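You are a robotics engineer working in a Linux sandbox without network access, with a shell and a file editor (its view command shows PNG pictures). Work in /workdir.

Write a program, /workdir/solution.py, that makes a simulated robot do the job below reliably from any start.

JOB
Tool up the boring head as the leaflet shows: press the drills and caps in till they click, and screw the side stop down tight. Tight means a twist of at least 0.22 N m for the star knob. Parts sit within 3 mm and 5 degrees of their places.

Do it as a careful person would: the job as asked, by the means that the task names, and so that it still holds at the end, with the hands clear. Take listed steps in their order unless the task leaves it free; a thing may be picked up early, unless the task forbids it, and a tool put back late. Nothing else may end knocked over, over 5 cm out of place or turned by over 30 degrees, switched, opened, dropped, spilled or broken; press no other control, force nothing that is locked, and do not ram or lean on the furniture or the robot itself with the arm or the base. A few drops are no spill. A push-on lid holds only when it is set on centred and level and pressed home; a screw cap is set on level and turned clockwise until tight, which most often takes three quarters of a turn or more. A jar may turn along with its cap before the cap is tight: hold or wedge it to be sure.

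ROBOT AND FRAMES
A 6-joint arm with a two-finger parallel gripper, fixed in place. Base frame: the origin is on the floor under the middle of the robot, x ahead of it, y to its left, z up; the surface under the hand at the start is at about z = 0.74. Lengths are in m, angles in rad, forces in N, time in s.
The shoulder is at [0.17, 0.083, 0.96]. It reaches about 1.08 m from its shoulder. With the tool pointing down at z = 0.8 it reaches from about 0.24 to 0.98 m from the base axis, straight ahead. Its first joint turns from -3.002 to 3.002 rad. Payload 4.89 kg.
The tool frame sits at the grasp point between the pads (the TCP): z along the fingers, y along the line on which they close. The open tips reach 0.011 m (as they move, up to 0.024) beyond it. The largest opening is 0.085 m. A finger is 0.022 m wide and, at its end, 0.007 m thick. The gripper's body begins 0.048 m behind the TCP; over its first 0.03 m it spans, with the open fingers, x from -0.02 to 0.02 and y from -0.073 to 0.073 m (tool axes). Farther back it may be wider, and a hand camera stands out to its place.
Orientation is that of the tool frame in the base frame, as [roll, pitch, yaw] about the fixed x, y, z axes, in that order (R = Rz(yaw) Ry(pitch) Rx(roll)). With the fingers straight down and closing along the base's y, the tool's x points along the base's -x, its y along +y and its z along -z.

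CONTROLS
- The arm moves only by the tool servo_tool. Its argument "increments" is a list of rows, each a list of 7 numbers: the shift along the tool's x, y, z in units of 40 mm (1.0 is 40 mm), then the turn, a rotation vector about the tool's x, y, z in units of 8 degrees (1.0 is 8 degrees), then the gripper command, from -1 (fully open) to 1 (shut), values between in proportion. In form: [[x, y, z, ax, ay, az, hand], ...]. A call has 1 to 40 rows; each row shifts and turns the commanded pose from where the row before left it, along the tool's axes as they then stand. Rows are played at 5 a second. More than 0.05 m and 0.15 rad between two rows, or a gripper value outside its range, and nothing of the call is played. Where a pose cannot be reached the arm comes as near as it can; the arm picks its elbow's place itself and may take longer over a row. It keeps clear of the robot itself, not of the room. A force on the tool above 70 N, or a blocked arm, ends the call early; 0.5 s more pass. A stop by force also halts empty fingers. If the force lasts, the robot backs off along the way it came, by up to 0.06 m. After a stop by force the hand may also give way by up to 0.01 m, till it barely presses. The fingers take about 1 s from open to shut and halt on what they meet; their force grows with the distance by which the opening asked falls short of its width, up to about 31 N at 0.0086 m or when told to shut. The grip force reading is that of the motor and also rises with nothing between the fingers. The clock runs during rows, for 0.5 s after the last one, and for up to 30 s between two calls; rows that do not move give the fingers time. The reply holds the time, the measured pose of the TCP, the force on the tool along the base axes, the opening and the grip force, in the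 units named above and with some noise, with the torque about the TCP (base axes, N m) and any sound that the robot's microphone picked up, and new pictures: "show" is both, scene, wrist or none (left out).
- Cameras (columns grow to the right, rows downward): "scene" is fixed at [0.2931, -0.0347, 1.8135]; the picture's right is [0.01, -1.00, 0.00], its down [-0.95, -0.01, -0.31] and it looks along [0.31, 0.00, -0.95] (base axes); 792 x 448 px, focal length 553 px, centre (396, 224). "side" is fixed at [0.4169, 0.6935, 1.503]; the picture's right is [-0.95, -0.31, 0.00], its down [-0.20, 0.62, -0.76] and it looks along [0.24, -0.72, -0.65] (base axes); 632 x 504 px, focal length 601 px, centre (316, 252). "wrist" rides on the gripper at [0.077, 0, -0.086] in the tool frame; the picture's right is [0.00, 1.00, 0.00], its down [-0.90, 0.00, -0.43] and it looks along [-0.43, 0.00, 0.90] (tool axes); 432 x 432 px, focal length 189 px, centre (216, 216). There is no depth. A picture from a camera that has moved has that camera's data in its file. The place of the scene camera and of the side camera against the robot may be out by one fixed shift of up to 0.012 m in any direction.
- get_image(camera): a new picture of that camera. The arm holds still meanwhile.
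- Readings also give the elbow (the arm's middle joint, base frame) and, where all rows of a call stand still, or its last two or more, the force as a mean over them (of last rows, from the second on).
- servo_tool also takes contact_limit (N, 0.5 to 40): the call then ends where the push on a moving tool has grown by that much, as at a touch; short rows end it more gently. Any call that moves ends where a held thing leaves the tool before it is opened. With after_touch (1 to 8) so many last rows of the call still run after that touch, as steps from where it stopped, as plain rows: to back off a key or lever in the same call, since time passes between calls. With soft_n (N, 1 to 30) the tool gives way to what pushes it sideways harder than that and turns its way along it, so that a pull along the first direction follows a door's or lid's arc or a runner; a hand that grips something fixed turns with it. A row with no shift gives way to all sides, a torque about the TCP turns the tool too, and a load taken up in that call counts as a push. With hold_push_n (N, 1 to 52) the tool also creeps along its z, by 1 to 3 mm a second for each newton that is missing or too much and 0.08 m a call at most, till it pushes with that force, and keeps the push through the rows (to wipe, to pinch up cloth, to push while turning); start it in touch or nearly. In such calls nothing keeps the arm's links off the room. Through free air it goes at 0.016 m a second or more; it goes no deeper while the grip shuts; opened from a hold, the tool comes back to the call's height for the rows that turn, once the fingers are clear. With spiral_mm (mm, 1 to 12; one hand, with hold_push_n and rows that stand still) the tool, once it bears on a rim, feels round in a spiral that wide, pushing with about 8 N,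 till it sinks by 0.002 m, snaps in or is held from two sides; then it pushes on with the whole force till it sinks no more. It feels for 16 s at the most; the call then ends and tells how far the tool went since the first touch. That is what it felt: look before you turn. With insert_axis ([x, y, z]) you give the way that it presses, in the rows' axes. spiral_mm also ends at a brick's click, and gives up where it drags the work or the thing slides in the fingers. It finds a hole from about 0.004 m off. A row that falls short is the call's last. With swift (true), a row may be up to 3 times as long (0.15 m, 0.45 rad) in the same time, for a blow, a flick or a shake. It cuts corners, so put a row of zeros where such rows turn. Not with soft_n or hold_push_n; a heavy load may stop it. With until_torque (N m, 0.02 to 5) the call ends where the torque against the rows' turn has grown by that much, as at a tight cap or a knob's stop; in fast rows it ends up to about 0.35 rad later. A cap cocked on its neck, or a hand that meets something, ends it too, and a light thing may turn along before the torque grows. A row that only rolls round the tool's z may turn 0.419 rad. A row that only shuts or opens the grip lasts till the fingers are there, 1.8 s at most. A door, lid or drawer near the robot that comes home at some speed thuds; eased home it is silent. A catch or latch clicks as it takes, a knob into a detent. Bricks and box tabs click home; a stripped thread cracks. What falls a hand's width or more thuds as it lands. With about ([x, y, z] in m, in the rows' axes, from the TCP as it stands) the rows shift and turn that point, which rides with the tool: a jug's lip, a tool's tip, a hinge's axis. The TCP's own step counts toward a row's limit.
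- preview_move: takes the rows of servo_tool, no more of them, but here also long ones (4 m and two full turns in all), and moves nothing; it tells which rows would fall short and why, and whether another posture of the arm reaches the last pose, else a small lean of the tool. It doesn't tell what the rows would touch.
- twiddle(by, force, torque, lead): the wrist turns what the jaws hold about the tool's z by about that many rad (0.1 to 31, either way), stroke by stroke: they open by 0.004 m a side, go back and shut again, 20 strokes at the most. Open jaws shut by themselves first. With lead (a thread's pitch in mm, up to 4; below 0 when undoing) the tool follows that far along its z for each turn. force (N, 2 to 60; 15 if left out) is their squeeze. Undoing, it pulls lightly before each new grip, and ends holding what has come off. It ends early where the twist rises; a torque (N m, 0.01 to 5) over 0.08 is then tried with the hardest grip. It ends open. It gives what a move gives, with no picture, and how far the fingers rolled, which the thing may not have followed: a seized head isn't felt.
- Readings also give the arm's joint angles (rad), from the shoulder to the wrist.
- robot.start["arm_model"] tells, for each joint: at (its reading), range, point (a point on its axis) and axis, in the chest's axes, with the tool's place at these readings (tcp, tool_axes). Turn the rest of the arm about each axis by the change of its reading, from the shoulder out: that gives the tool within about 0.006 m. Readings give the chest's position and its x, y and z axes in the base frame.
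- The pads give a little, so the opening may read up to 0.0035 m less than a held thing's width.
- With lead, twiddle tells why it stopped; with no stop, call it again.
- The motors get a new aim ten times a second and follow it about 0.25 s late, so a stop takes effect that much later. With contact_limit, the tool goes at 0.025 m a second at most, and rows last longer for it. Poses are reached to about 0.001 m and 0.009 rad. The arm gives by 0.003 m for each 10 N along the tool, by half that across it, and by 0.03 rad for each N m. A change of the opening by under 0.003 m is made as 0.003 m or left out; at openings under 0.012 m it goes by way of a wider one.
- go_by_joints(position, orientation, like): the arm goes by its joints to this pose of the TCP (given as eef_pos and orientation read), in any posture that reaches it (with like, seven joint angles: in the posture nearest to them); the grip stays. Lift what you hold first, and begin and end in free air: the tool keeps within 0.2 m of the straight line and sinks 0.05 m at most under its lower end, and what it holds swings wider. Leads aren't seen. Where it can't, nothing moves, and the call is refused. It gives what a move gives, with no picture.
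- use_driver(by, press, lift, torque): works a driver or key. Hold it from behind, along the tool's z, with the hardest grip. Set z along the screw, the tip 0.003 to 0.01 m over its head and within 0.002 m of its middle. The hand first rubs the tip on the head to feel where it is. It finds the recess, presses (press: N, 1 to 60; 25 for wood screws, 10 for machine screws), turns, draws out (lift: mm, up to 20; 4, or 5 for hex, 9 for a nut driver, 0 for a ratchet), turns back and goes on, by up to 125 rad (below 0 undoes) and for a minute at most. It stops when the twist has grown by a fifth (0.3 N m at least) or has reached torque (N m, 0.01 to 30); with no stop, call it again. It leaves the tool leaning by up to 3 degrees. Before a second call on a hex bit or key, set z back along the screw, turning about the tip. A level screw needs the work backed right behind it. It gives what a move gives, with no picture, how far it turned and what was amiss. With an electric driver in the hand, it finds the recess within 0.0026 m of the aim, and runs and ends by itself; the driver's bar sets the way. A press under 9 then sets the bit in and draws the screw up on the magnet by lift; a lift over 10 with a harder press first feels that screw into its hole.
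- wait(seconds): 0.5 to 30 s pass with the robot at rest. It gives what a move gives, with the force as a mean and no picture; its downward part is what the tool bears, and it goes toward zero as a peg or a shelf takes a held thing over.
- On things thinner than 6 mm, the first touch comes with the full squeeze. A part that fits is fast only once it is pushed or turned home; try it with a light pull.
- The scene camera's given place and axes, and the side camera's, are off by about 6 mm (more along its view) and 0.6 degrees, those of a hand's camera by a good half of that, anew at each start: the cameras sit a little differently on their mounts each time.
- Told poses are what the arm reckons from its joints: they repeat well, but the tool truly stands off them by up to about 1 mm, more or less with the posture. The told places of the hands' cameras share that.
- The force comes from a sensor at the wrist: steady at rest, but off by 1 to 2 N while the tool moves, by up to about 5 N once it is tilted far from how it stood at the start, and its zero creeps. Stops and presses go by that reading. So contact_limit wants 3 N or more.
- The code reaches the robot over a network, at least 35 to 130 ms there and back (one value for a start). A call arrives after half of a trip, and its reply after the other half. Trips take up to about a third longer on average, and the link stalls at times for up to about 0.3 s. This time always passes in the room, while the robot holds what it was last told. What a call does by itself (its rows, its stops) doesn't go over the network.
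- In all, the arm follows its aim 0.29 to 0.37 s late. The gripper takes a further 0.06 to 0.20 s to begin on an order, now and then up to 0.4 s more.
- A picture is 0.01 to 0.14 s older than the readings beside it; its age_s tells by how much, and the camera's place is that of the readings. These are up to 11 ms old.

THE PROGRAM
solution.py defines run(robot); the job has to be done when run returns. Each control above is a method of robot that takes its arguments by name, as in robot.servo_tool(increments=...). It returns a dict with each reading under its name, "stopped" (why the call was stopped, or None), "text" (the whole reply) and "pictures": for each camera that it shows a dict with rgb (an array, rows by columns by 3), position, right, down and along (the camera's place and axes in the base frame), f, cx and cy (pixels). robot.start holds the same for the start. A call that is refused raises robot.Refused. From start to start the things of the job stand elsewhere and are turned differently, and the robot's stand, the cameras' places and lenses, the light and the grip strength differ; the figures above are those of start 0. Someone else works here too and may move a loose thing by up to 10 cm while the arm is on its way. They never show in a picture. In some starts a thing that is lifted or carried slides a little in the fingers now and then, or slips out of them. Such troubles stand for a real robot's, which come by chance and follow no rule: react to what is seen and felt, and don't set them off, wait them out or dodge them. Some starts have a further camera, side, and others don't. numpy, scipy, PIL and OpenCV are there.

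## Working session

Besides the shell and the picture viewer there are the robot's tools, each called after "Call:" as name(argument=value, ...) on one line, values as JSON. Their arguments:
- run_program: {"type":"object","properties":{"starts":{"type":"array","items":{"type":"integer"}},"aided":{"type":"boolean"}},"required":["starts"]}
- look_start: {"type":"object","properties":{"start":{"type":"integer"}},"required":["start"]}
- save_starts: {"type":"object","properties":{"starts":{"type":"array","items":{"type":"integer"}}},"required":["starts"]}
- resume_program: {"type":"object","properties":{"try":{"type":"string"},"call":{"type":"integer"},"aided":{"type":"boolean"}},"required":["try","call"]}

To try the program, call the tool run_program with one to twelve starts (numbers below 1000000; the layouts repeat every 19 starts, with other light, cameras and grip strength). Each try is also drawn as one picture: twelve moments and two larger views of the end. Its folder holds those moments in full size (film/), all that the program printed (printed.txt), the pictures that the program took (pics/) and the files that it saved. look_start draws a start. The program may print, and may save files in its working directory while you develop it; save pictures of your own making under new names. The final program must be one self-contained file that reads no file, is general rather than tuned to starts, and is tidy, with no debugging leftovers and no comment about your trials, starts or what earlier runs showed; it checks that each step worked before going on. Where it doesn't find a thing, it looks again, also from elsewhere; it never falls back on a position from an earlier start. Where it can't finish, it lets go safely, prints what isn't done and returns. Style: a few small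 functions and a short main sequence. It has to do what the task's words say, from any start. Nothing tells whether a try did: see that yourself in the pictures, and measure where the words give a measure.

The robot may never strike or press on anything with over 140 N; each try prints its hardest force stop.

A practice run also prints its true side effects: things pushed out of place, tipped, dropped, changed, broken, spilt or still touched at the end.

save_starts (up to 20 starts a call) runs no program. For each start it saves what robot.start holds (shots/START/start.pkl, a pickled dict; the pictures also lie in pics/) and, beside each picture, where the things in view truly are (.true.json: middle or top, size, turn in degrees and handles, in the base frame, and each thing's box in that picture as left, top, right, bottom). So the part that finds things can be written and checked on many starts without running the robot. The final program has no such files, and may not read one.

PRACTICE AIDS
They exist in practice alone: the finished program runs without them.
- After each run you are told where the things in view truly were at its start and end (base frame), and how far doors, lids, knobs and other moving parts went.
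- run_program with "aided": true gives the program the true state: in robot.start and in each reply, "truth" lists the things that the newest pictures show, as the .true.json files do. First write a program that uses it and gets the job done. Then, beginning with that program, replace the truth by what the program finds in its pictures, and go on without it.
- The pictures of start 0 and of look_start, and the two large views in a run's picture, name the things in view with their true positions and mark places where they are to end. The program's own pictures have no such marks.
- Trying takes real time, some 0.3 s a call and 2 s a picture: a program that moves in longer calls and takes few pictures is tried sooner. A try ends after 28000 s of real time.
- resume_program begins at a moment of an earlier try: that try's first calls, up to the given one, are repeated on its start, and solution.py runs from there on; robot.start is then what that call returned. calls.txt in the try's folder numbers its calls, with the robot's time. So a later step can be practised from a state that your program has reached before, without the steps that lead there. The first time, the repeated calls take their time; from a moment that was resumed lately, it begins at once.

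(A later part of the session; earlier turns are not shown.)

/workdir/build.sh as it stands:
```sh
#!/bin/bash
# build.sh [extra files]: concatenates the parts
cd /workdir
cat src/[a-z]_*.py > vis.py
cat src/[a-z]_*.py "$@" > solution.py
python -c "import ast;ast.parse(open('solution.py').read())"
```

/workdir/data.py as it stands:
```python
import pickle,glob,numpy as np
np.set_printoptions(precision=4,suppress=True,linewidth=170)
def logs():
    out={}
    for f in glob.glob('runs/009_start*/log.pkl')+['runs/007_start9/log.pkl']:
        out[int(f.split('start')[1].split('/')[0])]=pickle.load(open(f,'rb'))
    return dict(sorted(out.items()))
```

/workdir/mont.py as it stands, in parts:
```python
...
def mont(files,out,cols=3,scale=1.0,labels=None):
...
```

```bash
cd /workdir && cat src/i_do*; cat dev.py stress2.py t_flip.py t_plan.py
```

```text
# ---------------------------------------------------------------- looking closely at a part

def by_hole(stop, pictures, views):
    """The stop's outline is nearly square: its hole tells which way it faces, and exactly where it is."""
    options = []
    for k in range(4):
        pose = fit(stop, moved(stop, stop.pose, 0, 0, k * np.pi / 2), views, 0.002)[1]
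        score, offset = hole_offset(pictures, apply(pose, BLOCK * UP), 0.0043)
        options.append((score, shift(*offset / 2) @ pose))
    return max(options, key=first)[1]


def settle(cell, part, pictures, poses):
    """Gives a part the pose, near one of these, that best fits several pictures. Returns how well it fits."""
    views = masked(pictures, part.paint, cell.others(part))
    score, pose = max((fit(part, pose, views, 0.002) for pose in poses), key=first)
    if score < 0.8:
        free_score, free_pose = fit_freely(part, pose, views)
        if free_score > score + 0.08:
            score, pose = free_score, free_pose
    part.pose = pose
    if part.shape is STOP and upright(pose):
        part.pose = by_hole(part, pictures, views)
    for slot in cell.slots:
        if upright(pose) and distance(slot[:3, 3], pose[:3, 3]) < 0.004:
            part.pose, part.seated = slot, True
    return score


def update_neighbours(cell, part, picture):
    """Other loose parts nearby may have been moved too."""
    for other in cell.others(part):
        if other in cell.parts.values() and not other.seated and distance(other.middle(), part.middle()) < 0.18:
            found = sight(cell, other, picture, other.middle())
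            other.pose = found[0][1] if found else other.pose


def locate(cell, part):
    """Looks at a loose part from two sides, wherever it has got to. Returns the pictures."""
    for attempt in range(5):
        if part.pose is None:
            seek(cell, part)
        expected, heading = part.middle(), cell.arm.bearing(part.middle()) + 0.8 * attempt
        steep = cell.look(expected, heading, 0, 0.17)
        found = sight(cell, part, steep, expected)
        part.pose = found[0][1] if found else None
        if found and distance(part.middle(), expected) < 0.025:
            update_neighbours(cell, part, steep)
            pictures = [steep, cell.look(part.middle(), heading + 1, 0.6, 0.17)]
            if settle(cell, part, pictures, [pose for _, pose in found[:4]]) > 0.6:
                return pictures
    raise Trouble(f"the {part.name} could not be made out")


def still_there(cell, part, earlier):
    """A last look before the fingers go down."""
    picture = cell.picture()
    if part.seated:
        return shows([picture], part.bit or part, part.pose) > 0.1
    here = shows([picture], part, part.pose)
    best, pose = fit(part, part.pose, masked([picture], part.paint, cell.others(part)), 0.002)
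    if here < 0.05 or best > max(here + 0.25, 0.7) and distance(part.middle(pose), part.middle()) > 0.006:
        return False
    if here > 0.7:
        settle(cell, part, earlier + [picture], [part.pose])
    return True


# ---------------------------------------------------------------- taking parts and setting them down

STIFFNESS, TRIES = 2500, 9


def headroom(part, tool):
    """How far the hand has to rise for its fingertips to be above a part."""
    return np.clip(part.points()[:, 2].max() + 0.036 - tool[2, 3], 0.04, 0.08)


def descend(arm, tool, force=8):
    """Goes straight down to a pose, or till it touches. Returns by how much it fell short."""
    arm.aim = arm.pose
    arm.line(tool, contact_limit=force)
    return arm.pose[2, 3] - tool[2, 3]


def rise(arm, height):
    arm.line(raised(arm.aim, height))
    arm.aim = arm.pose


def check_hold(cell):
    if abs(cell.arm.reply["finger_gap"] - cell.width) > 0.0025:
        raise Trouble(f"the {cell.held.name} has slipped")


def take(cell, part, move, earlier):
    arm = cell.arm
    arm.gap = move.opening
    cell.travel(raised(part.pose @ move.grip, headroom(part, part.pose @ move.grip)))
    there, part.seated = still_there(cell, part, earlier), False
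    if not there:
        raise Trouble(f"the {part.name} is not where it was")
    if descend(arm, part.pose @ move.grip) > 0.002:
        raise Trouble(f"the fingers met something beside the {part.name}")
    cell.width = arm.grip(0)
    cell.held, cell.in_hand, cell.goal = part, inverse(arm.pose) @ part.pose, part.pose
    if not move.width - 0.008 < cell.width < move.width + 0.004:
        raise Trouble(f"the {part.name} is not properly in the fingers")
    rise(arm, 0.03)
    check_hold(cell)


def feel_in(arm):
    """Feels round for the hole and pushes the part into it."""
    arm.play([arm.aim] * 3, hold_push_n=12, spiral_mm=4, insert_axis=(-arm.aim[2, :3]).tolist())
    push = max(arm.reply["wrist_force"][2], 0) / STIFFNESS
    arm.aim = raised(arm.pose, -push)
    arm.line(raised(arm.aim, push))


def put(cell, goal, into):
    """Carries the held part to a pose and lowers it till it rests there; into: a hole has to be found."""
    arm, part, tool = cell.arm, cell.held, goal @ inverse(cell.in_hand)
    cell.goal = goal
    cell.travel(raised(tool, 0.05 if part.shape is STOP and into else 0.03))
    check_hold(cell)
    for enough in [0.0045] + 3 * [0.011 if part.pin else 0.0075]:
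        short = descend(arm, raised(tool, -0.002))
        check_hold(cell)
        if short < enough or not into:
            return
        feel_in(arm)
    raise Trouble(f"the {part.name} did not go in")


def let_go(cell, pose, seated):
    """Opens the fingers a little and notes where the part is left."""
    part, cell.held = cell.held, None
    part.pose, part.seated = pose, seated
    cell.arm.grip(cell.arm.reply["finger_gap"] + RELEASE)


def bring(cell, part, goals, most_lean=MOST_LEAN):
    """Takes a part to one of the goals, regripping it on the way if need be. The open fingers stay round it."""
    for _ in range(6):
        earlier = [] if part.seated else locate(cell, part)
        move, last = next_move(cell, part, goals, most_lean)
        slots = [slot for slot in cell.slots if apart(slot, move.goal)[0] < 0.004]
        take(cell, part, move, earlier)
        put(cell, move.goal, last or bool(slots))
        let_go(cell, slots[0] if slots else move.goal, last or bool(slots))
        if last:
            return
        rise(cell.arm, headroom(part, cell.arm.pose))
    raise Trouble(f"the {part.name} could not be got hold of")


# ---------------------------------------------------------------- when something goes wrong

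def set_down(cell):
    """Lowers the held part till it touches: where it came from if it is still over that, else on the open bench."""
    arm, part = cell.arm, cell.held
    if distance(part.middle(arm.pose @ cell.in_hand), part.middle()) > 0.005:
        rise(arm, 0.03)
        tools = [pose @ inverse(cell.in_hand) for pose in aside(cell, part, arm.pose @ cell.in_hand)]
        cell.travel(raised(min(tools, key=lambda tool: strain(arm, raised(tool, 0.01), cell.width, cell.blocks())), 0.03))
    descend(arm, raised(arm.pose, -0.036), 5)
    let_go(cell, arm.pose @ cell.in_hand, False)
    rise(arm, 0.07)


def find_fallen(cell):
    """Looks for the part that has left the fingers: below the hand, in the place it was bound for, or anywhere."""
    arm, part = cell.arm, cell.held
    below = part.middle(arm.pose @ cell.in_hand)
    part.pose = cell.held = None
    rise(arm, 0.06)
    arm.gap = OPEN
    picture = cell.look(np.r_[below[:2], TABLE + 0.14], arm.bearing(below), 0, 0.13)
    if distance(below, part.middle(cell.goal)) < 0.01 and not sight(cell, part, picture):
        part.pose, part.seated = cell.goal, upright(cell.goal)
    else:
        seek(cell, part, [picture])


def recover(cell):
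    """Gets the hand empty and clear."""
    arm = cell.arm
    arm.aim = arm.pose
    if cell.held is None:
        rise(arm, 0.05)
    elif arm.grip(0) > 0.003:
        set_down(cell)
    else:
        find_fallen(cell)


def persist(cell, step, *arguments):
    for attempt in range(TRIES):
        try:
            if attempt:
                recover(cell)
            return step(cell, *arguments)
        except Trouble as trouble:
            print(f"Try {attempt + 1}: {trouble}.")
    raise Trouble(f"{TRIES} tries failed")


def withdraw(cell):
    """Lowers whatever is still held till it rests, lets go of it and lifts the hand clear."""
    arm = cell.arm
    if cell.held and arm.reply["finger_gap"] > 0.003:
        descend(arm, raised(arm.pose, TABLE + 0.02 - arm.pose[2, 3]), 5)
        let_go(cell, None, False)
    arm.aim = arm.pose
    rise(arm, max(TABLE + 0.26 - arm.pose[2, 3], 0))


# ---------------------------------------------------------------- the job

def press(cell, part, force):
    """Presses on a part's top with the shut fingers. Returns how far the top stands above its due height."""
    arm, blocks = cell.arm, cell.blocks(part)
    top = apply(part.pose, np.vstack(part.shape)[:, 2].max() * UP)
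    tool = min(spins(shift(*top + tip_reach(0) * UP) @ hand(0)),
               key=lambda pose: strain(arm, pose, 0, blocks) + 0.1 * apart(pose, arm.aim)[1])
    arm.grip(0)
    cell.travel(raised(tool, 0.015))
    descend(arm, raised(tool, -0.005 - force / 1300), force)
    proud = arm.pose[2, 3] - tool[2, 3]
    arm.line(raised(tool, 0.015))
    return proud


def fit_pin(cell, part, chuck):
    """Sets a drill or cap into a chuck and presses it in till it clicks."""
    arm = cell.arm
    arm.sounds.clear()
    bring(cell, part, spins(cell.head.pose @ shift(*BORES[chuck - 1] - SHANK * UP)))
    rise(arm, headroom(part, arm.pose))
    for force in (25, 40):
        if "snap" in str(arm.sounds) or abs(press(cell, part, force)) > 0.006:
            break
    if "snap" not in str(arm.sounds):
        raise Trouble(f"the {part.name} did not click")


def fit_stop(cell, stop):
    """Sets the side stop over the stud and its pin, with the fence towards the chucks."""
    bring(cell, stop, [cell.head.pose @ shift(*STUD)])
    rise(cell.arm, 0.05)
    pictures = [cell.picture()]
    if shows(pictures, stop, stop.pose) < max(0.4, shows(pictures, stop, raised(stop.pose, 0.009))):
        raise Trouble("the side stop is not down on the head")


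def fit_knob(cell, knob):
    """Sets the star knob on the stud and screws it down till it is tight on the stop."""
    arm = cell.arm
    bring(cell, knob, spins(cell.head.pose @ shift(*STUD[:2], STUD_TOP - 0.0075)), most_lean=DEG)
    rise(arm, 0.004)
    tight = any("twist" in str(arm.note(cell.robot.twiddle(by=31, force=15, torque=0.3, lead=1.25))) for _ in range(4))
    arm.aim, arm.gap = arm.pose, arm.reply["finger_gap"]
    rise(arm, 0.04)
    knob.pose = raised(knob.pose, DECK + BLOCK - STUD_TOP + 0.0075)
    if not tight or abs(press(cell, knob, 4)) > 0.004:
        raise Trouble("the star knob is not tight on the stop")


LEAFLET = [("thick black drill", fit_pin, 1), ("thick orange drill", fit_pin, 8),
           ("medium orange drill", fit_pin, 2), ("medium black drill", fit_pin, 7),
           ("thin orange drill", fit_pin, 4), ("thin black drill", fit_pin, 5),
           ("first cap", fit_pin, 3), ("second cap", fit_pin, 6), ("side stop", fit_stop), ("star knob", fit_knob)]


def run(robot):
    cell, to_do = Cell(robot), [name for name, *_ in LEAFLET]
    try:
        persist(cell, survey)
        for name, step, *where in LEAFLET:
            persist(cell, step, cell.parts[name], *where)
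            to_do.remove(name)
        print("The head is tooled up.")
    except (Trouble, robot.Refused) as trouble:
        print(f"Stopped: {trouble}. Not fitted: {', '.join(to_do)}.")
    withdraw(cell)


# ================= dev logging =================
import time as _time, pickle as _pickle, traceback as _tb
np.set_printoptions(precision=4, suppress=True, linewidth=200)
_S = {"cell": None, "log": []}
def _mm(v): return np.round(np.asarray(v) * 1e3, 1).tolist()
def _truth(reply, cell):
    if not cell or not cell.held or "truth" not in reply: return ""
    part = cell.held; tool = measured(reply) if "eef_pos" in reply else cell.arm.pose
    want = part.middle(tool @ cell.in_hand)
    T = [t for t in reply["truth"] if t["name"].split()[-2:] == part.name.split()[-2:] and t["name"][:5] == part.name[:5] or (part.name[-3:] == "cap" == t["name"][-3:])]
    if not T: return " T:none"
    t = min(T, key=lambda t: np.linalg.norm(t["centre"] - want))
    return f" T:inhand err tool{_mm((t['centre'] - want) @ tool[:3, :3])} tilt {t['tilt']} yaw {t['yaw']}"
class _Spy:
    def __init__(self, robot): self._r = robot; self.start = robot.start; self.Refused = robot.Refused; self.n = 0
    def __getattr__(self, name):
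        f = getattr(self._r, name)
        def call(**k):
            self.n += 1; cell = _S["cell"]
            r = f(**k); o = {a: b for a, b in k.items() if a not in ("increments", "insert_axis")}
            if name == "get_image":
                _S["log"].append((self.n, k["camera"], r["pictures"][k["camera"]], cell.arm.pose, cell.arm.reply["finger_gap"], cell.hand_fix, cell.scene_fix, cell.held and (cell.held.name, cell.in_hand), [(t.name, t.pose) for t in cell.things], r.get("truth")))
                print(f"  {self.n} pic {k['camera']}{_truth(r, cell)}")
            else:
                e = inverse(cell.arm.aim) @ measured(r)
                print(f"  {self.n} {name[:5]} n={len(k.get('increments', []))} {o or ''} t={r['time']:.0f} p={np.round(r['eef_pos'], 4).tolist()} err={_mm(np.array(r['eef_pos']) - cell.arm.aim[:3, 3])} a={apart(e, np.eye(4))[1]:.3f} gap={r['finger_gap']*1e3:.1f} F={np.round(r['wrist_force']).astype(int).tolist()} {(r['stopped'] or '').replace('stopped in ','').replace('the force on the tool changed by as much as was asked; the commanded pose now lies on the row','TOUCH').replace(chr(39)+'s line, as far along as the tool got','')} {r.get('heard') or ''}{_truth(r, cell)}")
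                if name != "servo_tool" or "spiral_mm" in k or "out of reach" in r["text"]: print("      TEXT", " | ".join(r["text"].split("\n")[12:])[:400])
            return r
        return call
def _wrap(name):
    f = globals()[name]
    def g(*a, **k):
        t0 = _time.process_time(); nm = next((x.name for x in a if isinstance(x, Thing)), "")
        print(f"> {name} {nm}")
        try: out = f(*a, **k)
        except Trouble as e: print(f"< {name} TROUBLE {e}"); raise
        part = next((x for x in a if isinstance(x, Thing)), None)
        if name == "next_move": print(f"< last={out[1]} leans {lean_of(part.pose @ out[0].grip) / DEG:.0f} {lean_of(out[0].goal @ out[0].grip) / DEG:.0f} width {out[0].width*1e3:.1f} open {out[0].opening*1e3:.1f} goal {out[0].goal[:3, 3]} cpu {_time.process_time() - t0:.1f}")
        elif name in ("locate", "settle", "still_there", "seek", "press"): print(f"< {name} {round(float(out), 4) if isinstance(out, (bool, float, np.bool_, np.floating)) else ''} {None if part.pose is None else (part.middle(), round(np.arccos(np.clip(part.pose[2, 2], -1, 1)) / DEG))}")
        elif name == "survey": print("< survey", a[0].head.pose[:3, 3], yaw_of(a[0].head.pose) / DEG, [(t.name, None if t.pose is None else _mm(apply(inverse(a[0].head.pose), t.middle())[:2])) for t in a[0].things])
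        return out
    globals()[name] = g
for _n in [n for n in ("survey", "locate", "next_move", "still_there", "settle", "take", "feel_in", "let_go", "press", "seek", "bring", "recover", "set_down", "find_fallen", "withdraw") if n in globals()]: _wrap(_n)
_init = Cell.__init__
def _init2(self, robot): _init(self, robot); _S["cell"] = self
Cell.__init__ = _init2
_run = run
def run(robot):
    import io, contextlib, sys
    buf = io.StringIO()
    with contextlib.redirect_stdout(buf):
        try: _run(_Spy(robot))
        except Exception: print("EXC", _tb.format_exc()[-1500:])
    open("dev.txt", "w").write(buf.getvalue())
    print("\n".join(l[:200] for l in buf.getvalue().split("\n") if l and l[0] not in " ><" )[-900:])
    _pickle.dump(_S["log"], open("log.pkl", "wb"))

# ================= stress (practice only): one drop per pin, just before its chuck =================
LEAFLET[:] = LEAFLET[:8]
_done = set()
_travel = Cell.travel
_rng = None
def _travel2(self, goal):
    global _rng
    if self.held and self.held.name not in _done and abs(apply(inverse(self.head.pose), self.goal[:3, 3])[0]) < 0.003 and self.goal[2, 3] > 0.79:
        if _rng is None: _rng = np.random.default_rng(int(abs(self.head.pose[:2, 3].sum()) * 1e7) % 100000)
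        _done.add(self.held.name); arm = self.arm
        back = _rng.uniform(0.0, 0.045); dx = self.head.pose[:3, 0]
        _travel(self, shift(*-(back + 0.06) * dx) @ goal)
        rows = []; aim = arm.aim
        for i in range(1, 5):
            pose = shift(*-max(back + 0.06 - 0.02 * i, 0) * dx) @ goal
            step, aim = inverse(aim) @ pose, pose
            rows.append(np.r_[step[:3, 3] / 0.04, 0, 0, 0, 1 if i < 3 else 1 - 2 * 0.034 / OPEN].tolist())
        arm.note(self.robot.servo_tool(increments=rows)); arm.aim = arm.pose; arm.grip(0)
        raise Trouble(f"DROP {back * 1e3:.0f}")
    return _travel(self, goal)
Cell.travel = _travel2
TRIES = 3
_persist = persist
def persist(cell, step, *a):
    try: return _persist(cell, step, *a)
    except Trouble as e:
        if step is survey: raise
        print("LOST", a[0].name); a[0].pose = None; withdraw(cell)
_ff = find_fallen
def find_fallen(cell):
    name = cell.held.name
    try: _ff(cell)
    finally:
        l = _S["log"][-1]; T = [t for t in l[9] or [] if t["name"] == name or name[-3:] == t["name"][-3:] == "cap"]
        print(" FELL", name, [(_mm(apply(inverse(cell.head.pose), t["centre"])), t["tilt"]) for t in T])
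from t_plan import *
import dbg
rng=np.random.default_rng(int(sys.argv[2]) if len(sys.argv)>2 else 0)
if sys.argv[1]=='runs':
    for a in sys.argv[3:]:
        run,name=a.split(':'); L=dbg.load(run); l=L[max(L)]; cell=cell_from(int(run.split('start')[1])%19,l[8]); t0=time.time()
        print(run,chain_of(cell,name),round(time.time()-t0))
    sys.exit()
C=pickle.load(open('cells.pkl','rb')); name=sys.argv[1]
for k in range(int(sys.argv[3])):
    s=rng.choice(list(C)); cell=cell_from(s,C[s]); H=cell.head.pose
    for n,step,*w in LEAFLET:
        if n==name: break
        cell.parts[n].pose=H@shift(*BORES[w[0]-1]-SHANK*UP) if w else H@shift(*STUD)
    part=cell.parts[name]; blocks=cell.blocks(part)[1:]
    while True:
        r=rng.integers(len(part.rests)); 
        if part.pin and rng.random()<0.8: r=0
        x,y,yaw=rng.uniform(-0.13,0.13),rng.uniform(-0.45,0.4),rng.uniform(0,360)
        part.pose=H@flat(x,y,yaw*DEG,0)@part.rests[r]
        P=part.points(); P=np.vstack([P,(P+P[::-1])/2]); c=clearance(np.column_stack([P,np.zeros(len(P))]),blocks)
        if 0<c<(0.008 if k%2 else 0.04): break
    t0=time.time(); o=chain_of(cell,name)
    print(s,f'rest{r} x{x*1e3:.0f} y{y*1e3:.0f} yaw{yaw:.0f} c{c*1e3:.0f}',re.sub(r' r\S+ z\d+','',o) if (re:=__import__('re')) else o,round(time.time()-t0),flush=True)
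from vis import *
import data, pickle, time, sys
CAL=pickle.load(open('cal.pkl','rb'))
class R: pass
def make(s,L):
    r=R(); r.start=pickle.load(open(f'shots/{s}/start.pkl','rb')); cell=Cell(r)
    log=L[s]; H,fix=CAL[s]; cell.head.pose=H
    l=[l for l in log if l[0]=='park'][0]; p=Picture(l[1]); p.pose=H@inverse(spot_head(p))@p.pose
    find_cards(cell,p)
    for y in (0.287,-0.343):
        rk=cell.add(Thing('rack',RACK,'brown',H@shift(0.025,y))); cell.slots+=[rk.pose@shift(*sl-SHANK*UP) for sl in SLOTS]
    P={}
    for (t,c),sl in zip(product(SIZES,('black','orange')),[1,6,3,7,5,0]):
        d=cell.add(make_drill(t,c)); d.pose=cell.slots[sl]; P[d.name]=d
    for t in make_loose_parts():
        f=sight(cell,cell.add(t),p); P[t.name]=t
        if not f: continue
        t.pose=f[0][1]; tl=[round(np.degrees(np.arccos(q[2,2]))) for _,q in f[:1]]
        for l in log:
            if l[0] in ('side stop','star knob','blanking cap') and l[0][-3:]==t.name[-3:]:
                q=Picture(l[1],fix,hand_pieces(l[2],OPEN))
                F=search(t,q,cell.others(t),lambda x:np.linalg.norm((x-t.middle())[:2])<0.02)
                F=[f for f in F if abs(f[1][2,2]-t.rests[0][2,2])<0.1]
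                if F and F[0][0]>0.75: t.pose=F[0][1]; break
    cell.parts=P
    return cell
def ln(T): return round(np.arccos(np.clip(-T[2,2],-1,1))/DEG*(1 if T[2,0]<=1e-6 else -1))
def goals_of(cell,n):
    H=cell.head.pose; job=next(j for j in LEAFLET if j[0]==n)
    if n=='side stop': return [H@shift(*STUD)],MOST_LEAN
    if n=='star knob': return spins(H@shift(*STUD[:2],STUD_TOP-0.0075)),DEG
    return spins(H@shift(*BORES[job[2]-1]-SHANK*UP)),MOST_LEAN
def chain_of(cell,n):
    part=cell.parts[n]; o=''; goals,ml=goals_of(cell,n)
    try:
        for k in range(5):
            m,last=next_move(cell,part,goals,ml)
            a,b=part.pose@m.grip,m.goal@m.grip
            o+=f"[{ln(a)},{ln(b)} w{m.width*1e3:.0f} r{cell.arm.room(raised(a,.006),m.opening,cell.blocks(part))*1e3:.0f},{cell.arm.room(raised(b,.006),m.width+RELEASE,cell.blocks(part))*1e3:.0f}"
            cell.arm.gap=m.opening; ha=raised(a,headroom(part,a))
            if not cell.way(ha): o+=' NOWAY1'
            cell.arm.aim=raised(a,.03); cell.arm.gap=0; cell.held=part; cell.in_hand=inverse(m.grip); cell.width=m.width
            hb=raised(b,0.05 if part.shape is STOP and last else 0.03)
            w=cell.way(hb)
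            o+=' NOWAY2]' if not w else f' z{max(q[2,3] for q in w)*1e3-740:.0f}]'
            cell.held=None
            part.pose=next((sl for sl in cell.slots if apart(sl,m.goal)[0]<0.004),m.goal)
            cell.arm.aim=raised(b,headroom(part,b))
            if last: break
    except Trouble as e: o+='FAIL'
    return o
if __name__=='__main__':
  try: C=pickle.load(open('cells.pkl','rb'))
  except Exception:
    L=data.logs(); C={s:[(t.name,t.pose) for t in make(s,L).things] for s in L}; pickle.dump(C,open('cells.pkl','wb'))
def cell_from(s,things):
    import dbg
    r=R(); r.start=pickle.load(open(f'shots/{s}/start.pkl','rb')); cell=Cell(r); cell.head.pose=things[0][1]
    for n,p in things[1:]:
        t=cell.add(dbg.mk(n,p))
        if n=='rack': cell.slots+=[p@shift(*sl-SHANK*UP) for sl in SLOTS]
        elif any(n==j[0] for j in LEAFLET): cell.parts[n]=t
    return cell
if __name__=='__main__':
  for s in C:
    cell=cell_from(s,C[s]); t0=time.time()
    out=[(n[:2]+n.split()[1][0]+':'+chain_of(cell,n)) for n,*_ in LEAFLET]
    print(s,' '.join(out[:1]+[o for o in out[1:6] if 'NOWAY' in o or 'FAIL' in o]+out[6:]),round(time.time()-t0))
```

```bash
cd /workdir && ./build.sh && wc -l solution.py
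```

```text
1211 solution.py
```

Call:
run_program(starts=[100,101,102,103,104,105,106,107])

```text
start 100: the program ran to its end; ended at 663 s after 223 calls; force stops 0; side effects: none; picture: runs/020_start100/film.png
truly, at the start (base frame, m): side stop middle [0.676, -0.017, 0.754], turned -79.0 degrees; thick black drill middle [0.8, 0.294, 0.786], turned -90.0 degrees; medium orange drill middle [0.8, -0.252, 0.786], turned -90.0 degrees; blanking cap middle [0.694, 0.277, 0.75], turned 128.0 degrees; thin orange drill middle [0.8, 0.252, 0.786], turned -90.0 degrees; thin black drill middle [0.8, -0.336, 0.786], turned -90.0 degrees; blanking cap middle [0.671, -0.339, 0.75], turned -178.0 degrees; medium black drill middle [0.8, 0.378, 0.786], turned -90.0 degrees; thick orange drill middle [0.8, -0.294, 0.786], turned -90.0 degrees; star knob middle [0.628, -0.252, 0.756], turned -158.0 degrees
truly, at the end (base frame, m): side stop middle [0.775, -0.139, 0.812], turned -90.0 degrees; thick black drill middle [0.775, 0.14, 0.84], turned -90.0 degrees; medium orange drill middle [0.775, 0.108, 0.84], turned -16.0 degrees; blanking cap middle [0.775, 0.076, 0.817], turned -108.0 degrees; thin orange drill middle [0.775, 0.044, 0.84], turned -89.0 degrees; thin black drill middle [0.775, 0.012, 0.84], turned -64.0 degrees; blanking cap middle [0.775, -0.02, 0.817], turned -87.0 degrees; medium black drill middle [0.775, -0.052, 0.84], turned -44.0 degrees; thick orange drill middle [0.775, -0.084, 0.84], turned -89.0 degrees; star knob middle [0.774, -0.145, 0.832], turned -137.0 degrees; leaflet middle [1.028, -0.226, 0.873], turned -86.0 degrees
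Try 1: the thin black drill has slipped.
The head is tooled up.

start 101: the program ran to its end; ended at 821 s after 303 calls; force stops 0; side effects: none; picture: runs/020_start101/film.png
truly, at the start (base frame, m): side stop middle [0.72, 0.139, 0.754], turned -138.0 degrees; thick black drill middle [0.85, 0.294, 0.786], turned -90.0 degrees; medium orange drill middle [0.85, -0.252, 0.786], turned -90.0 degrees; blanking cap middle [0.948, 0.09, 0.75], turned -107.0 degrees; thin orange drill middle [0.85, 0.252, 0.786], turned -90.0 degrees; thin black drill middle [0.85, -0.336, 0.786], turned -90.0 degrees; blanking cap middle [0.689, -0.016, 0.75], turned -178.0 degrees; medium black drill middle [0.85, 0.378, 0.786], turned -90.0 degrees; thick orange drill middle [0.85, -0.294, 0.786], turned -90.0 degrees; star knob middle [0.772, 0.04, 0.756], turned 8.0 degrees
truly, at the end (base frame, m): side stop middle [0.825, -0.139, 0.812], turned -90.0 degrees; thick black drill middle [0.825, 0.14, 0.84], turned -93.0 degrees; medium orange drill middle [0.825, 0.108, 0.84], turned -16.0 degrees; blanking cap middle [0.825, 0.076, 0.817], turned 166.0 degrees; thin orange drill middle [0.825, 0.044, 0.84], turned -92.0 degrees; thin black drill middle [0.825, 0.012, 0.84], turned -16.0 degrees; blanking cap middle [0.825, -0.02, 0.817], turned -166.0 degrees; medium black drill middle [0.825, -0.052, 0.84], turned -45.0 degrees; thick orange drill middle [0.825, -0.084, 0.84], turned -89.0 degrees; star knob middle [0.824, -0.147, 0.832], turned -59.0 degrees; leaflet middle [1.009, -0.174, 0.873], turned -97.0 degrees
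Try 1: the arm did not get there: stopped in row 1: the held thing left the tool; the commanded pose is now the measured one.
Try 1: the arm did not get there: stopped in row 7: the held thing left the tool; the commanded pose is now the measured one.
Try 1: the arm did not get there: stopped in row 18: the held thing left the tool; the commanded pose is now the measured one.
Try 2: the arm did not get there: stopped in row 7: the held thing left the tool; the commanded pose is now the measured one.
The head is tooled up.

start 102: the program ran to its end; ended at 702 s after 231 calls; force stops 0; side effects: none; picture: runs/020_start102/film.png
truly, at the start (base frame, m): side stop middle [0.743, 0.364, 0.754], turned -179.0 degrees; thick black drill middle [0.9, 0.394, 0.786], turned -90.0 degrees; medium orange drill middle [0.9, -0.152, 0.786], turned -90.0 degrees; blanking cap middle [0.784, 0.033, 0.75], turned -160.0 degrees; thin orange drill middle [0.9, 0.352, 0.786], turned -90.0 degrees; thin black drill middle [0.9, -0.236, 0.786], turned -90.0 degrees; blanking cap middle [0.771, -0.04, 0.75], turned -113.0 degrees; medium black drill middle [0.9, 0.478, 0.786], turned -90.0 degrees; thick orange drill middle [0.9, -0.194, 0.786], turned -90.0 degrees; star knob middle [0.995, 0.054, 0.756], turned 13.0 degrees
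truly, at the end (base frame, m): side stop middle [0.875, -0.039, 0.812], turned -90.0 degrees; thick black drill middle [0.875, 0.24, 0.84], turned 120.0 degrees; medium orange drill middle [0.875, 0.208, 0.84], turned -166.0 degrees; blanking cap middle [0.875, 0.08, 0.817], turned 71.0 degrees; thin orange drill middle [0.875, 0.144, 0.84], turned 148.0 degrees; thin black drill middle [0.875, 0.112, 0.84], turned 180.0 degrees; blanking cap middle [0.875, 0.176, 0.817], turned 75.0 degrees; medium black drill middle [0.875, 0.048, 0.84], turned 134.0 degrees; thick orange drill middle [0.875, 0.016, 0.84], turned -155.0 degrees; star knob middle [0.875, -0.047, 0.832], turned 9.0 degrees; leaflet middle [1.185, -0.05, 0.873], turned -88.0 degrees
Try 1: the arm did not get there: stopped in row 11: the held thing left the tool; the commanded pose is now the measured one.
The head is tooled up.

start 103: the program ran to its end; ended at 767 s after 237 calls; force stops 0; side effects: none; picture: runs/020_start103/film.png
truly, at the start (base frame, m): side stop middle [0.667, 0.27, 0.754], turned 78.0 degrees; thick black drill middle [0.8, 0.344, 0.786], turned -90.0 degrees; medium orange drill middle [0.8, -0.202, 0.786], turned -90.0 degrees; blanking cap middle [0.7, 0.104, 0.75], turned -8.0 degrees; thin orange drill middle [0.8, 0.302, 0.786], turned -90.0 degrees; thin black drill middle [0.8, -0.286, 0.786], turned -90.0 degrees; blanking cap middle [0.694, -0.163, 0.75], turned 119.0 degrees; medium black drill middle [0.8, 0.428, 0.786], turned -90.0 degrees; thick orange drill middle [0.8, -0.244, 0.786], turned -90.0 degrees; star knob middle [0.843, -0.024, 0.756], turned 17.0 degrees
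truly, at the end (base frame, m): side stop middle [0.775, -0.089, 0.812], turned -90.0 degrees; thick black drill middle [0.775, 0.19, 0.84], turned -89.0 degrees; medium orange drill middle [0.775, 0.158, 0.84], turned 0.0 degrees; blanking cap middle [0.775, 0.126, 0.817], turned -45.0 degrees; thin orange drill middle [0.775, 0.094, 0.84], turned -87.0 degrees; thin black drill middle [0.775, 0.062, 0.84], turned -92.0 degrees; blanking cap middle [0.775, 0.03, 0.817], turned 163.0 degrees; medium black drill middle [0.775, -0.002, 0.84], turned -164.0 degrees; thick orange drill middle [0.775, -0.034, 0.84], turned -89.0 degrees; star knob middle [0.776, -0.097, 0.832], turned 53.0 degrees; leaflet middle [1.01, -0.119, 0.873], turned -87.0 degrees
Try 1: the arm did not get there: stopped in row 4: the held thing left the tool; the commanded pose is now the measured one.
Try 2: the medium black drill did not go in.
The head is tooled up.

start 104: the program ran to its end; ended at 680 s after 219 calls; force stops 0; side effects: none; picture: runs/020_start104/film.png
truly, at the start (base frame, m): side stop middle [1.032, 0.3, 0.754], turned -6.0 degrees; thick black drill middle [0.95, 0.244, 0.786], turned -90.0 degrees; medium orange drill middle [0.95, -0.302, 0.786], turned -90.0 degrees; blanking cap middle [0.801, 0.149, 0.75], turned 38.0 degrees; thin orange drill middle [0.95, 0.202, 0.786], turned -90.0 degrees; thin black drill middle [0.95, -0.386, 0.786], turned -90.0 degrees; blanking cap middle [0.841, -0.172, 0.75], turned 27.0 degrees; medium black drill middle [0.95, 0.328, 0.786], turned -90.0 degrees; thick orange drill middle [0.95, -0.344, 0.786], turned -90.0 degrees; star knob middle [0.87, -0.039, 0.756], turned -166.0 degrees
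truly, at the end (base frame, m): side stop middle [0.925, -0.189, 0.812], turned -90.0 degrees; thick black drill middle [0.925, 0.09, 0.84], turned -90.0 degrees; medium orange drill middle [0.925, 0.058, 0.84], turned -151.0 degrees; blanking cap middle [0.925, 0.026, 0.817], turned 148.0 degrees; thin orange drill middle [0.925, -0.006, 0.84], turned -89.0 degrees; thin black drill middle [0.925, -0.038, 0.84], turned -150.0 degrees; blanking cap middle [0.925, -0.07, 0.817], turned 145.0 degrees; medium black drill middle [0.925, -0.102, 0.84], turned -32.0 degrees; thick orange drill middle [0.925, -0.134, 0.84], turned -120.0 degrees; star knob middle [0.924, -0.195, 0.832], turned -134.0 degrees; leaflet middle [1.158, -0.295, 0.873], turned -100.0 degrees
The head is tooled up.

start 105: the program ran to its end; ended at 631 s after 292 calls; force stops 0; side effects: none; picture: runs/020_start105/film.png
truly, at the start (base frame, m): side stop middle [0.801, 0.415, 0.754], turned -15.0 degrees; thick black drill middle [0.8, 0.244, 0.786], turned -90.0 degrees; medium orange drill middle [0.8, -0.302, 0.786], turned -90.0 degrees; blanking cap middle [0.878, -0.066, 0.75], turned -153.0 degrees; thin orange drill middle [0.8, 0.202, 0.786], turned -90.0 degrees; thin black drill middle [0.8, -0.386, 0.786], turned -90.0 degrees; blanking cap middle [0.604, -0.148, 0.75], turned 138.0 degrees; medium black drill middle [0.8, 0.328, 0.786], turned -90.0 degrees; thick orange drill middle [0.8, -0.344, 0.786], turned -90.0 degrees; star knob middle [0.824, -0.533, 0.756], turned -20.0 degrees
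truly, at the end (base frame, m): side stop middle [0.801, 0.415, 0.754], turned -15.0 degrees; thick black drill middle [0.775, 0.09, 0.84], turned -89.0 degrees; medium orange drill middle [0.775, 0.058, 0.84], turned 3.0 degrees; blanking cap middle [0.724, -0.219, 0.752], turned 61.0 degrees; thin orange drill middle [0.775, -0.006, 0.84], turned -90.0 degrees; thin black drill middle [0.775, -0.038, 0.84], turned -90.0 degrees; blanking cap middle [0.775, 0.026, 0.817], turned -10.0 degrees; medium black drill middle [0.775, -0.102, 0.84], turned -43.0 degrees; thick orange drill middle [0.775, -0.134, 0.84], turned -89.0 degrees; star knob middle [0.824, -0.533, 0.756], turned -20.0 degrees; leaflet middle [1.046, -0.268, 0.873], turned -98.0 degrees
Try 1: the arm did not get there: stopped in row 6: the held thing left the tool; the commanded pose is now the measured one.
Try 1: the arm did not get there: stopped in row 24: the held thing left the tool; the commanded pose is now the measured one.
Try 2: the second cap is not properly in the fingers.
Try 3: the second cap is not properly in the fingers.
Try 4: the second cap is not properly in the fingers.
Try 5: the second cap is not properly in the fingers.
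Try 6: the second cap is not properly in the fingers.
Try 7: the second cap is not properly in the fingers.
Try 8: the second cap is not properly in the fingers.
Try 9: the second cap is not properly in the fingers.
Stopped: 9 tries failed. Not fitted: second cap, side stop, star knob.

start 106: the program ran to its end; ended at 1450 s after 601 calls; force stops 0; side effects: none; picture: runs/020_start106/film.png
truly, at the start (base frame, m): side stop middle [0.562, 0.024, 0.754], turned -7.0 degrees; thick black drill middle [0.8, 0.294, 0.786], turned -90.0 degrees; medium orange drill middle [0.8, -0.252, 0.786], turned -90.0 degrees; blanking cap middle [0.901, 0.42, 0.75], turned 152.0 degrees; thin orange drill middle [0.8, 0.252, 0.786], turned -90.0 degrees; thin black drill middle [0.8, -0.336, 0.786], turned -90.0 degrees; blanking cap middle [0.83, -0.208, 0.75], turned 82.0 degrees; medium black drill middle [0.8, 0.378, 0.786], turned -90.0 degrees; thick orange drill middle [0.8, -0.294, 0.786], turned -90.0 degrees; star knob middle [0.894, -0.246, 0.756], turned 87.0 degrees
truly, at the end (base frame, m): side stop middle [0.562, 0.024, 0.754], turned -7.0 degrees; thick black drill middle [0.775, 0.14, 0.84], turned -136.0 degrees; medium orange drill middle [0.775, 0.108, 0.84], turned -15.0 degrees; blanking cap middle [0.607, 0.242, 0.756], turned 152.0 degrees; thin orange drill middle [0.775, 0.044, 0.84], turned -90.0 degrees; thin black drill middle [0.775, 0.012, 0.84], turned 1.0 degrees; blanking cap middle [0.83, -0.208, 0.75], turned 82.0 degrees; medium black drill middle [0.775, -0.052, 0.84], turned -60.0 degrees; thick orange drill middle [0.775, -0.084, 0.84], turned -89.0 degrees; star knob middle [0.894, -0.246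, 0.756], turned 87.0 degrees
Try 1: the thick black drill has slipped.
Try 2: the thick black drill did not click.
Try 3: the thick black drill is not where it was.
Try 1: the arm did not get there: stopped in row 22: the held thing left the tool; the commanded pose is now the measured one.
Try 2: the arm did not get there: stopped in row 21: the held thing left the tool; the commanded pose is now the measured one.
Try 3: the arm did not get there: stopped in row 8: the held thing left the tool; the commanded pose is now the measured one.
Try 4: the first cap could not be got hold of.
Try 5: the first cap could not be got hold of.
Try 6: the first cap could not be got hold of.
Try 7: the first cap could not be got hold of.
Try 8: the first cap could not be got hold of.
Try 9: the arm did not get there: stopped in row 1: the held thing left the tool; the commanded pose is now the measured one.
Stopped: 9 tries failed. Not fitted: first cap, second cap, side stop, star knob.

start 107: the program ran to its end; ended at 1917 s after 821 calls; force stops 0; side effects: none; picture: runs/020_start107/film.png
truly, at the start (base frame, m): side stop middle [0.614, 0.448, 0.754], turned 95.0 degrees; thick black drill middle [0.85, 0.394, 0.786], turned -90.0 degrees; medium orange drill middle [0.85, -0.152, 0.786], turned -90.0 degrees; blanking cap middle [0.935, 0.38, 0.75], turned 42.0 degrees; thin orange drill middle [0.85, 0.352, 0.786], turned -90.0 degrees; thin black drill middle [0.85, -0.236, 0.786], turned -90.0 degrees; blanking cap middle [0.741, 0.021, 0.75], turned 127.0 degrees; medium black drill middle [0.85, 0.478, 0.786], turned -90.0 degrees; thick orange drill middle [0.85, -0.194, 0.786], turned -90.0 degrees; star knob middle [0.716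, 0.125, 0.756], turned 172.0 degrees
truly, at the end (base frame, m): side stop middle [0.614, 0.448, 0.754], turned 95.0 degrees; thick black drill middle [0.825, 0.24, 0.84], turned -90.0 degrees; medium orange drill middle [0.825, 0.208, 0.84], turned -166.0 degrees; blanking cap middle [0.935, 0.38, 0.75], turned 42.0 degrees; thin orange drill middle [0.825, 0.144, 0.84], turned 163.0 degrees; thin black drill middle [0.825, 0.112, 0.84], turned -24.0 degrees; blanking cap middle [0.654, -0.081, 0.756], turned 162.0 degrees; medium black drill middle [0.825, 0.048, 0.84], turned -32.0 degrees; thick orange drill middle [0.825, 0.016, 0.84], turned -150.0 degrees; star knob middle [0.716, 0.125, 0.756], turned 172.0 degrees; leaflet middle [1.018, -0.18, 0.873], turned -96.0 degrees
Try 1: the arm did not get there: stopped in row 22: the held thing left the tool; the commanded pose is now the measured one.
Try 1: the arm did not get there: stopped in row 7: the held thing left the tool; the commanded pose is now the measured one.
Try 2: the arm did not get there: stopped in row 14: the held thing left the tool; the commanded pose is now the measured one.
Try 1: the arm did not get there: stopped in row 34: the held thing left the tool; the commanded pose is now the measured one.
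Try 2: the first cap could not be got hold of.
Try 3: the first cap could not be got hold of.
Try 4: the first cap is not where it was.
Try 5: the first cap could not be got hold of.
Try 6: the first cap could not be got hold of.
Try 7: the first cap could not be got hold of.
Try 8: the first cap could not be got hold of.
Try 9: the first cap could not be got hold of.
Stopped: 9 tries failed. Not fitted: first cap, second cap, side stop, star knob.
```

```bash
cd /workdir; ls runs/020_start105 runs/020_start105/pics | tail -30; tail -5 runs/020_start105/calls.txt; cat dbg.py last.py
```

```text
288_wrist.json
288_wrist.png
290_wrist.json
290_wrist.png
292_wrist.json
292_wrist.png
298_wrist.json
298_wrist.png
300_wrist.json
300_wrist.png
302_wrist.json
302_wrist.png
304_wrist.json
304_wrist.png
311_wrist.json
311_wrist.png
313_wrist.json
313_wrist.png
315_wrist.json
315_wrist.png
317_wrist.json
317_wrist.png
323_wrist.json
323_wrist.png
326_wrist.json
326_wrist.png
328_wrist.json
328_wrist.png
330_wrist.json
330_wrist.png
288 625.5 s servo_tool
289 625.6 s get_image
290 628.0 s servo_tool
291 629.5 s servo_tool
292 630.6 s servo_tool
from vis import *
import pickle, mont, sys
np.set_printoptions(precision=4, suppress=True, linewidth=200)
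def load(run):
    return {l[0]:l for l in pickle.load(open(f'runs/{run}/log.pkl','rb'))}
def pic(l):
    n,cam,shot,tool,gap,hf,sf,held,things,truth=l
    return Picture(shot,hf,hand_pieces(tool,gap)) if cam=='wrist' else Picture(shot,sf)
def mk(name,pose=None):
    if 'drill' in name: t=make_drill(*name.split()[:2])
    else: t={'head':Thing(name,HEAD,'paper'),'junk':Thing(name,[cylinder(.001,0,.001)],'paper'),'leaflet':Thing(name,tent(.193,.42,.265),'paper'),'set-up card':Thing(name,tent(.143,.36,.179),'paper'),'rack':Thing(name,RACK,'brown'),**{t.name:t for t in make_loose_parts()}}[name]
    t.pose=pose; return t
def things(l):
    out=[mk(n,p) for n,p in l[8] if p is not None]
    if l[7]:
        for t in out:
            if t.name==l[7][0]: t.pose=l[3]@l[7][1]
    return out
def panel(l,name,half=0.05,size=300,pose=None):
    p=pic(l); th=next(t for t in things(l) if t.name==name) if pose is None else mk(name,pose)
    cam,aff=p.window(np.array([th.middle()]),half,size)
    w=lambda a,f=cv2.INTER_CUBIC: cv2.warpAffine(a,aff,(size,size),flags=f|cv2.WARP_INVERSE_MAP)
    im=cv2.convertScaleAbs(w(l[2]['rgb'][:,:,::-1].copy()),alpha=1.3)
    ev=cv2.cvtColor(((w(masked([p],th.paint)[0][1],cv2.INTER_LINEAR)+1)*127).astype(np.uint8),cv2.COLOR_GRAY2BGR)
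    for pc in th.pieces():
        c,_=cv2.findContours(cam.cover([pc]),cv2.RETR_LIST,cv2.CHAIN_APPROX_NONE); cv2.drawContours(ev,c,-1,(0,0,255),1)
    return [im,ev]
if __name__=='__main__':
    L=load(sys.argv[1]); ims=[];lab=[]
    for a in sys.argv[2:]:
        n,name=a.split(':'); ims+=panel(L[int(n)],name); lab+=[n,name]
    mont.mont(ims,'v/a.png',6,1.0,lab)
# last.py RUN:name[:n] ... shows the last (or n-th) wrist pictures with the fitted outline
from dbg import *
ims=[];lab=[]
for a in sys.argv[1:]:
    run,name,*ns=a.split(':'); L=load(run)
    W=[n for n in L if L[n][1]=='wrist']
    for n in ([int(x) for x in ns] or W[-2:]):
        ims+=panel(L[n],name,half=0.08); lab+=[f'{run[-7:]} {n}',name]
        t=[t for t in L[n][9] if t['name'][-3:]==name[-3:]]; H=L[n][8][0][1]
        th=next(t for t in things(L[n]) if t.name==name)
        print(run,n,[(np.round(apply(inverse(H),x['centre'])*1e3).tolist(),x['tilt']) for x in t if distance(np.array(x['centre']),th.middle())<0.05],np.round(apply(inverse(H),th.middle())*1e3),round(np.arccos(th.pose[2,2])/DEG))
mont.mont(ims,'v/a.png',4,1.0,lab)
```

View /workdir/runs/020_start105/film.png

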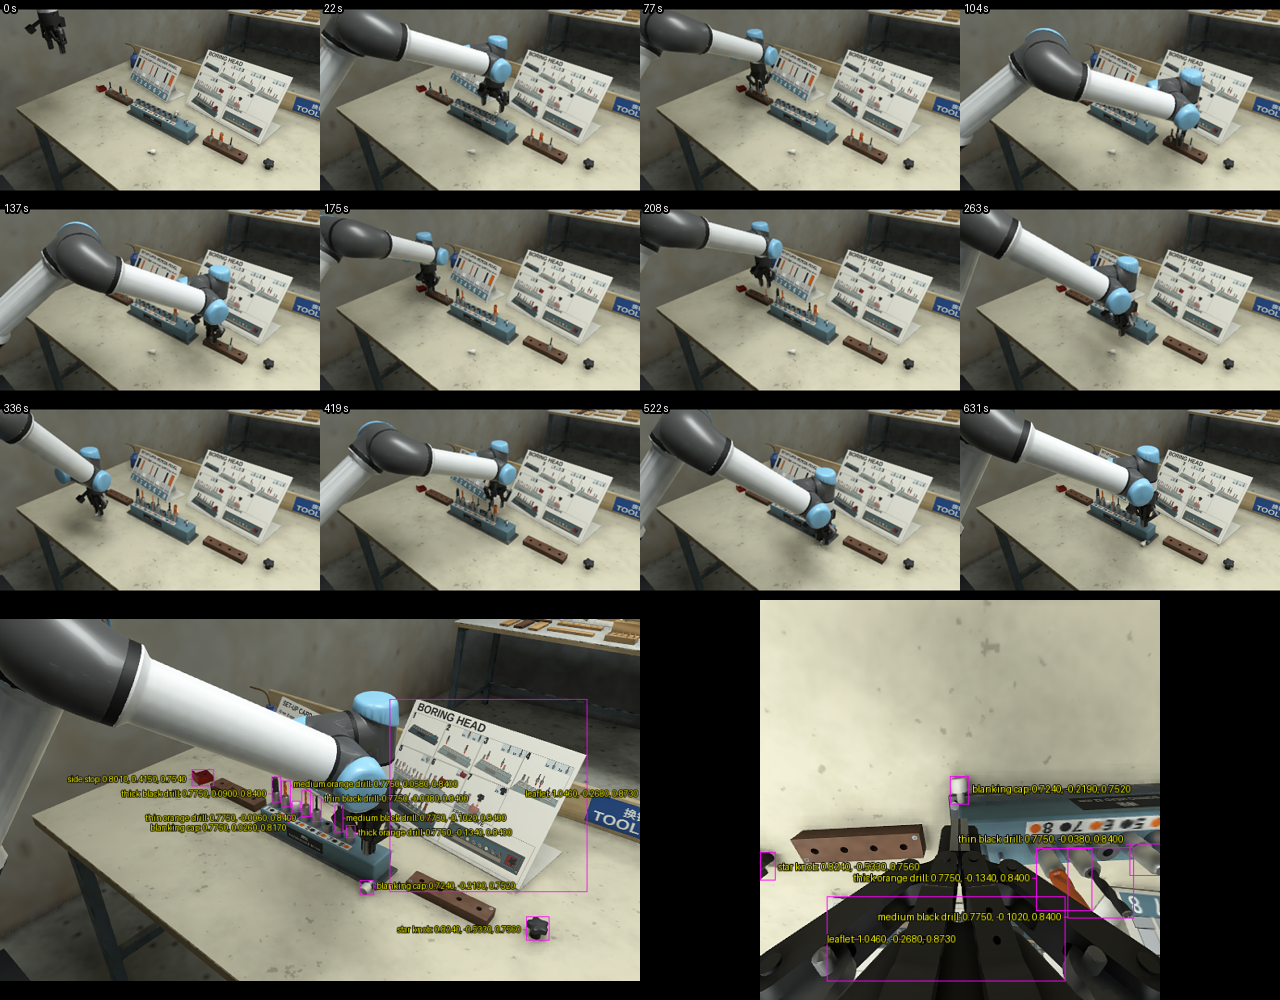

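```bash
cd /workdir && cat mont.py; cat runs/020_start105/pics/330_wrist.json | head -c 600; echo; tail -42 runs/020_start105/calls.txt | awk '{printf "%s:%s:%s ", $1,$2,substr($4,1,3)}'; python - <<'E'
import cv2, mont
ims=[cv2.imread(f'runs/020_start105/pics/{n}_wrist.png') for n in (311,313,315,317,323,326,328,330)]
mont.mont(ims,'v/a.png',4,0.9,[str(n) for n in (311,313,315,317,323,326,328,330)])
E
```

```text
import cv2,sys,numpy as np
def mont(files,out,cols=3,scale=1.0,labels=None):
    ims=[cv2.imread(f) if isinstance(f,str) else f.copy() for f in files]
    ims=[cv2.resize(i,None,fx=scale,fy=scale,interpolation=cv2.INTER_CUBIC if scale>1 else cv2.INTER_AREA) for i in ims]
    h=max(i.shape[0] for i in ims); w=max(i.shape[1] for i in ims)
    rows=(len(ims)+cols-1)//cols
    M=np.zeros((rows*h,cols*w,3),np.uint8)
    for k,i in enumerate(ims):
        l=labels[k] if labels else (files[k].split('/')[-1] if isinstance(files[k],str) else str(k))
        cv2.putText(i,str(l),(3,14),0,0.45,(0,255,255),1)
        M[k//cols*h:k//cols*h+i.shape[0],k%cols*w:k%cols*w+i.shape[1]]=i
    cv2.imwrite(out,M)
if __name__=='__main__':
    mont(sys.argv[4:],sys.argv[1],int(sys.argv[2]),float(sys.argv[3]))
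{"position": [0.6413, -0.2147, 0.9081], "right": [0.0545, 0.9985, -0.0025], "down": [0.9021, -0.0481, 0.4287], "along": [0.428, -0.0256, -0.9034], "f": 189.3, "cx": 216.0, "cy": 216.0, "age_s": 0.048}
251:559.0:get 252:561.9:ser 253:562.0:get 254:564.4:ser 255:565.9:ser 256:566.8:ser 257:567.8:ser 258:569.4:ser 259:569.5:get 260:574.8:ser 261:574.9:get 262:579.8:ser 263:579.9:get 264:582.9:ser 265:583.0:get 266:585.4:ser 267:587.1:ser 268:588.0:ser 269:589.0:ser 270:590.7:ser 271:590.8:get 272:596.2:ser 273:596.4:get 274:601.3:ser 275:601.4:get 276:604.7:ser 277:604.8:get 278:607.3:ser 279:608.8:ser 280:609.6:ser 281:610.7:ser 282:612.2:ser 283:612.3:get 284:617.5:ser 285:617.5:get 286:622.4:ser 287:622.5:get 288:625.5:ser 289:625.6:get 290:628.0:ser 291:629.5:ser 292:630.6:ser 
```

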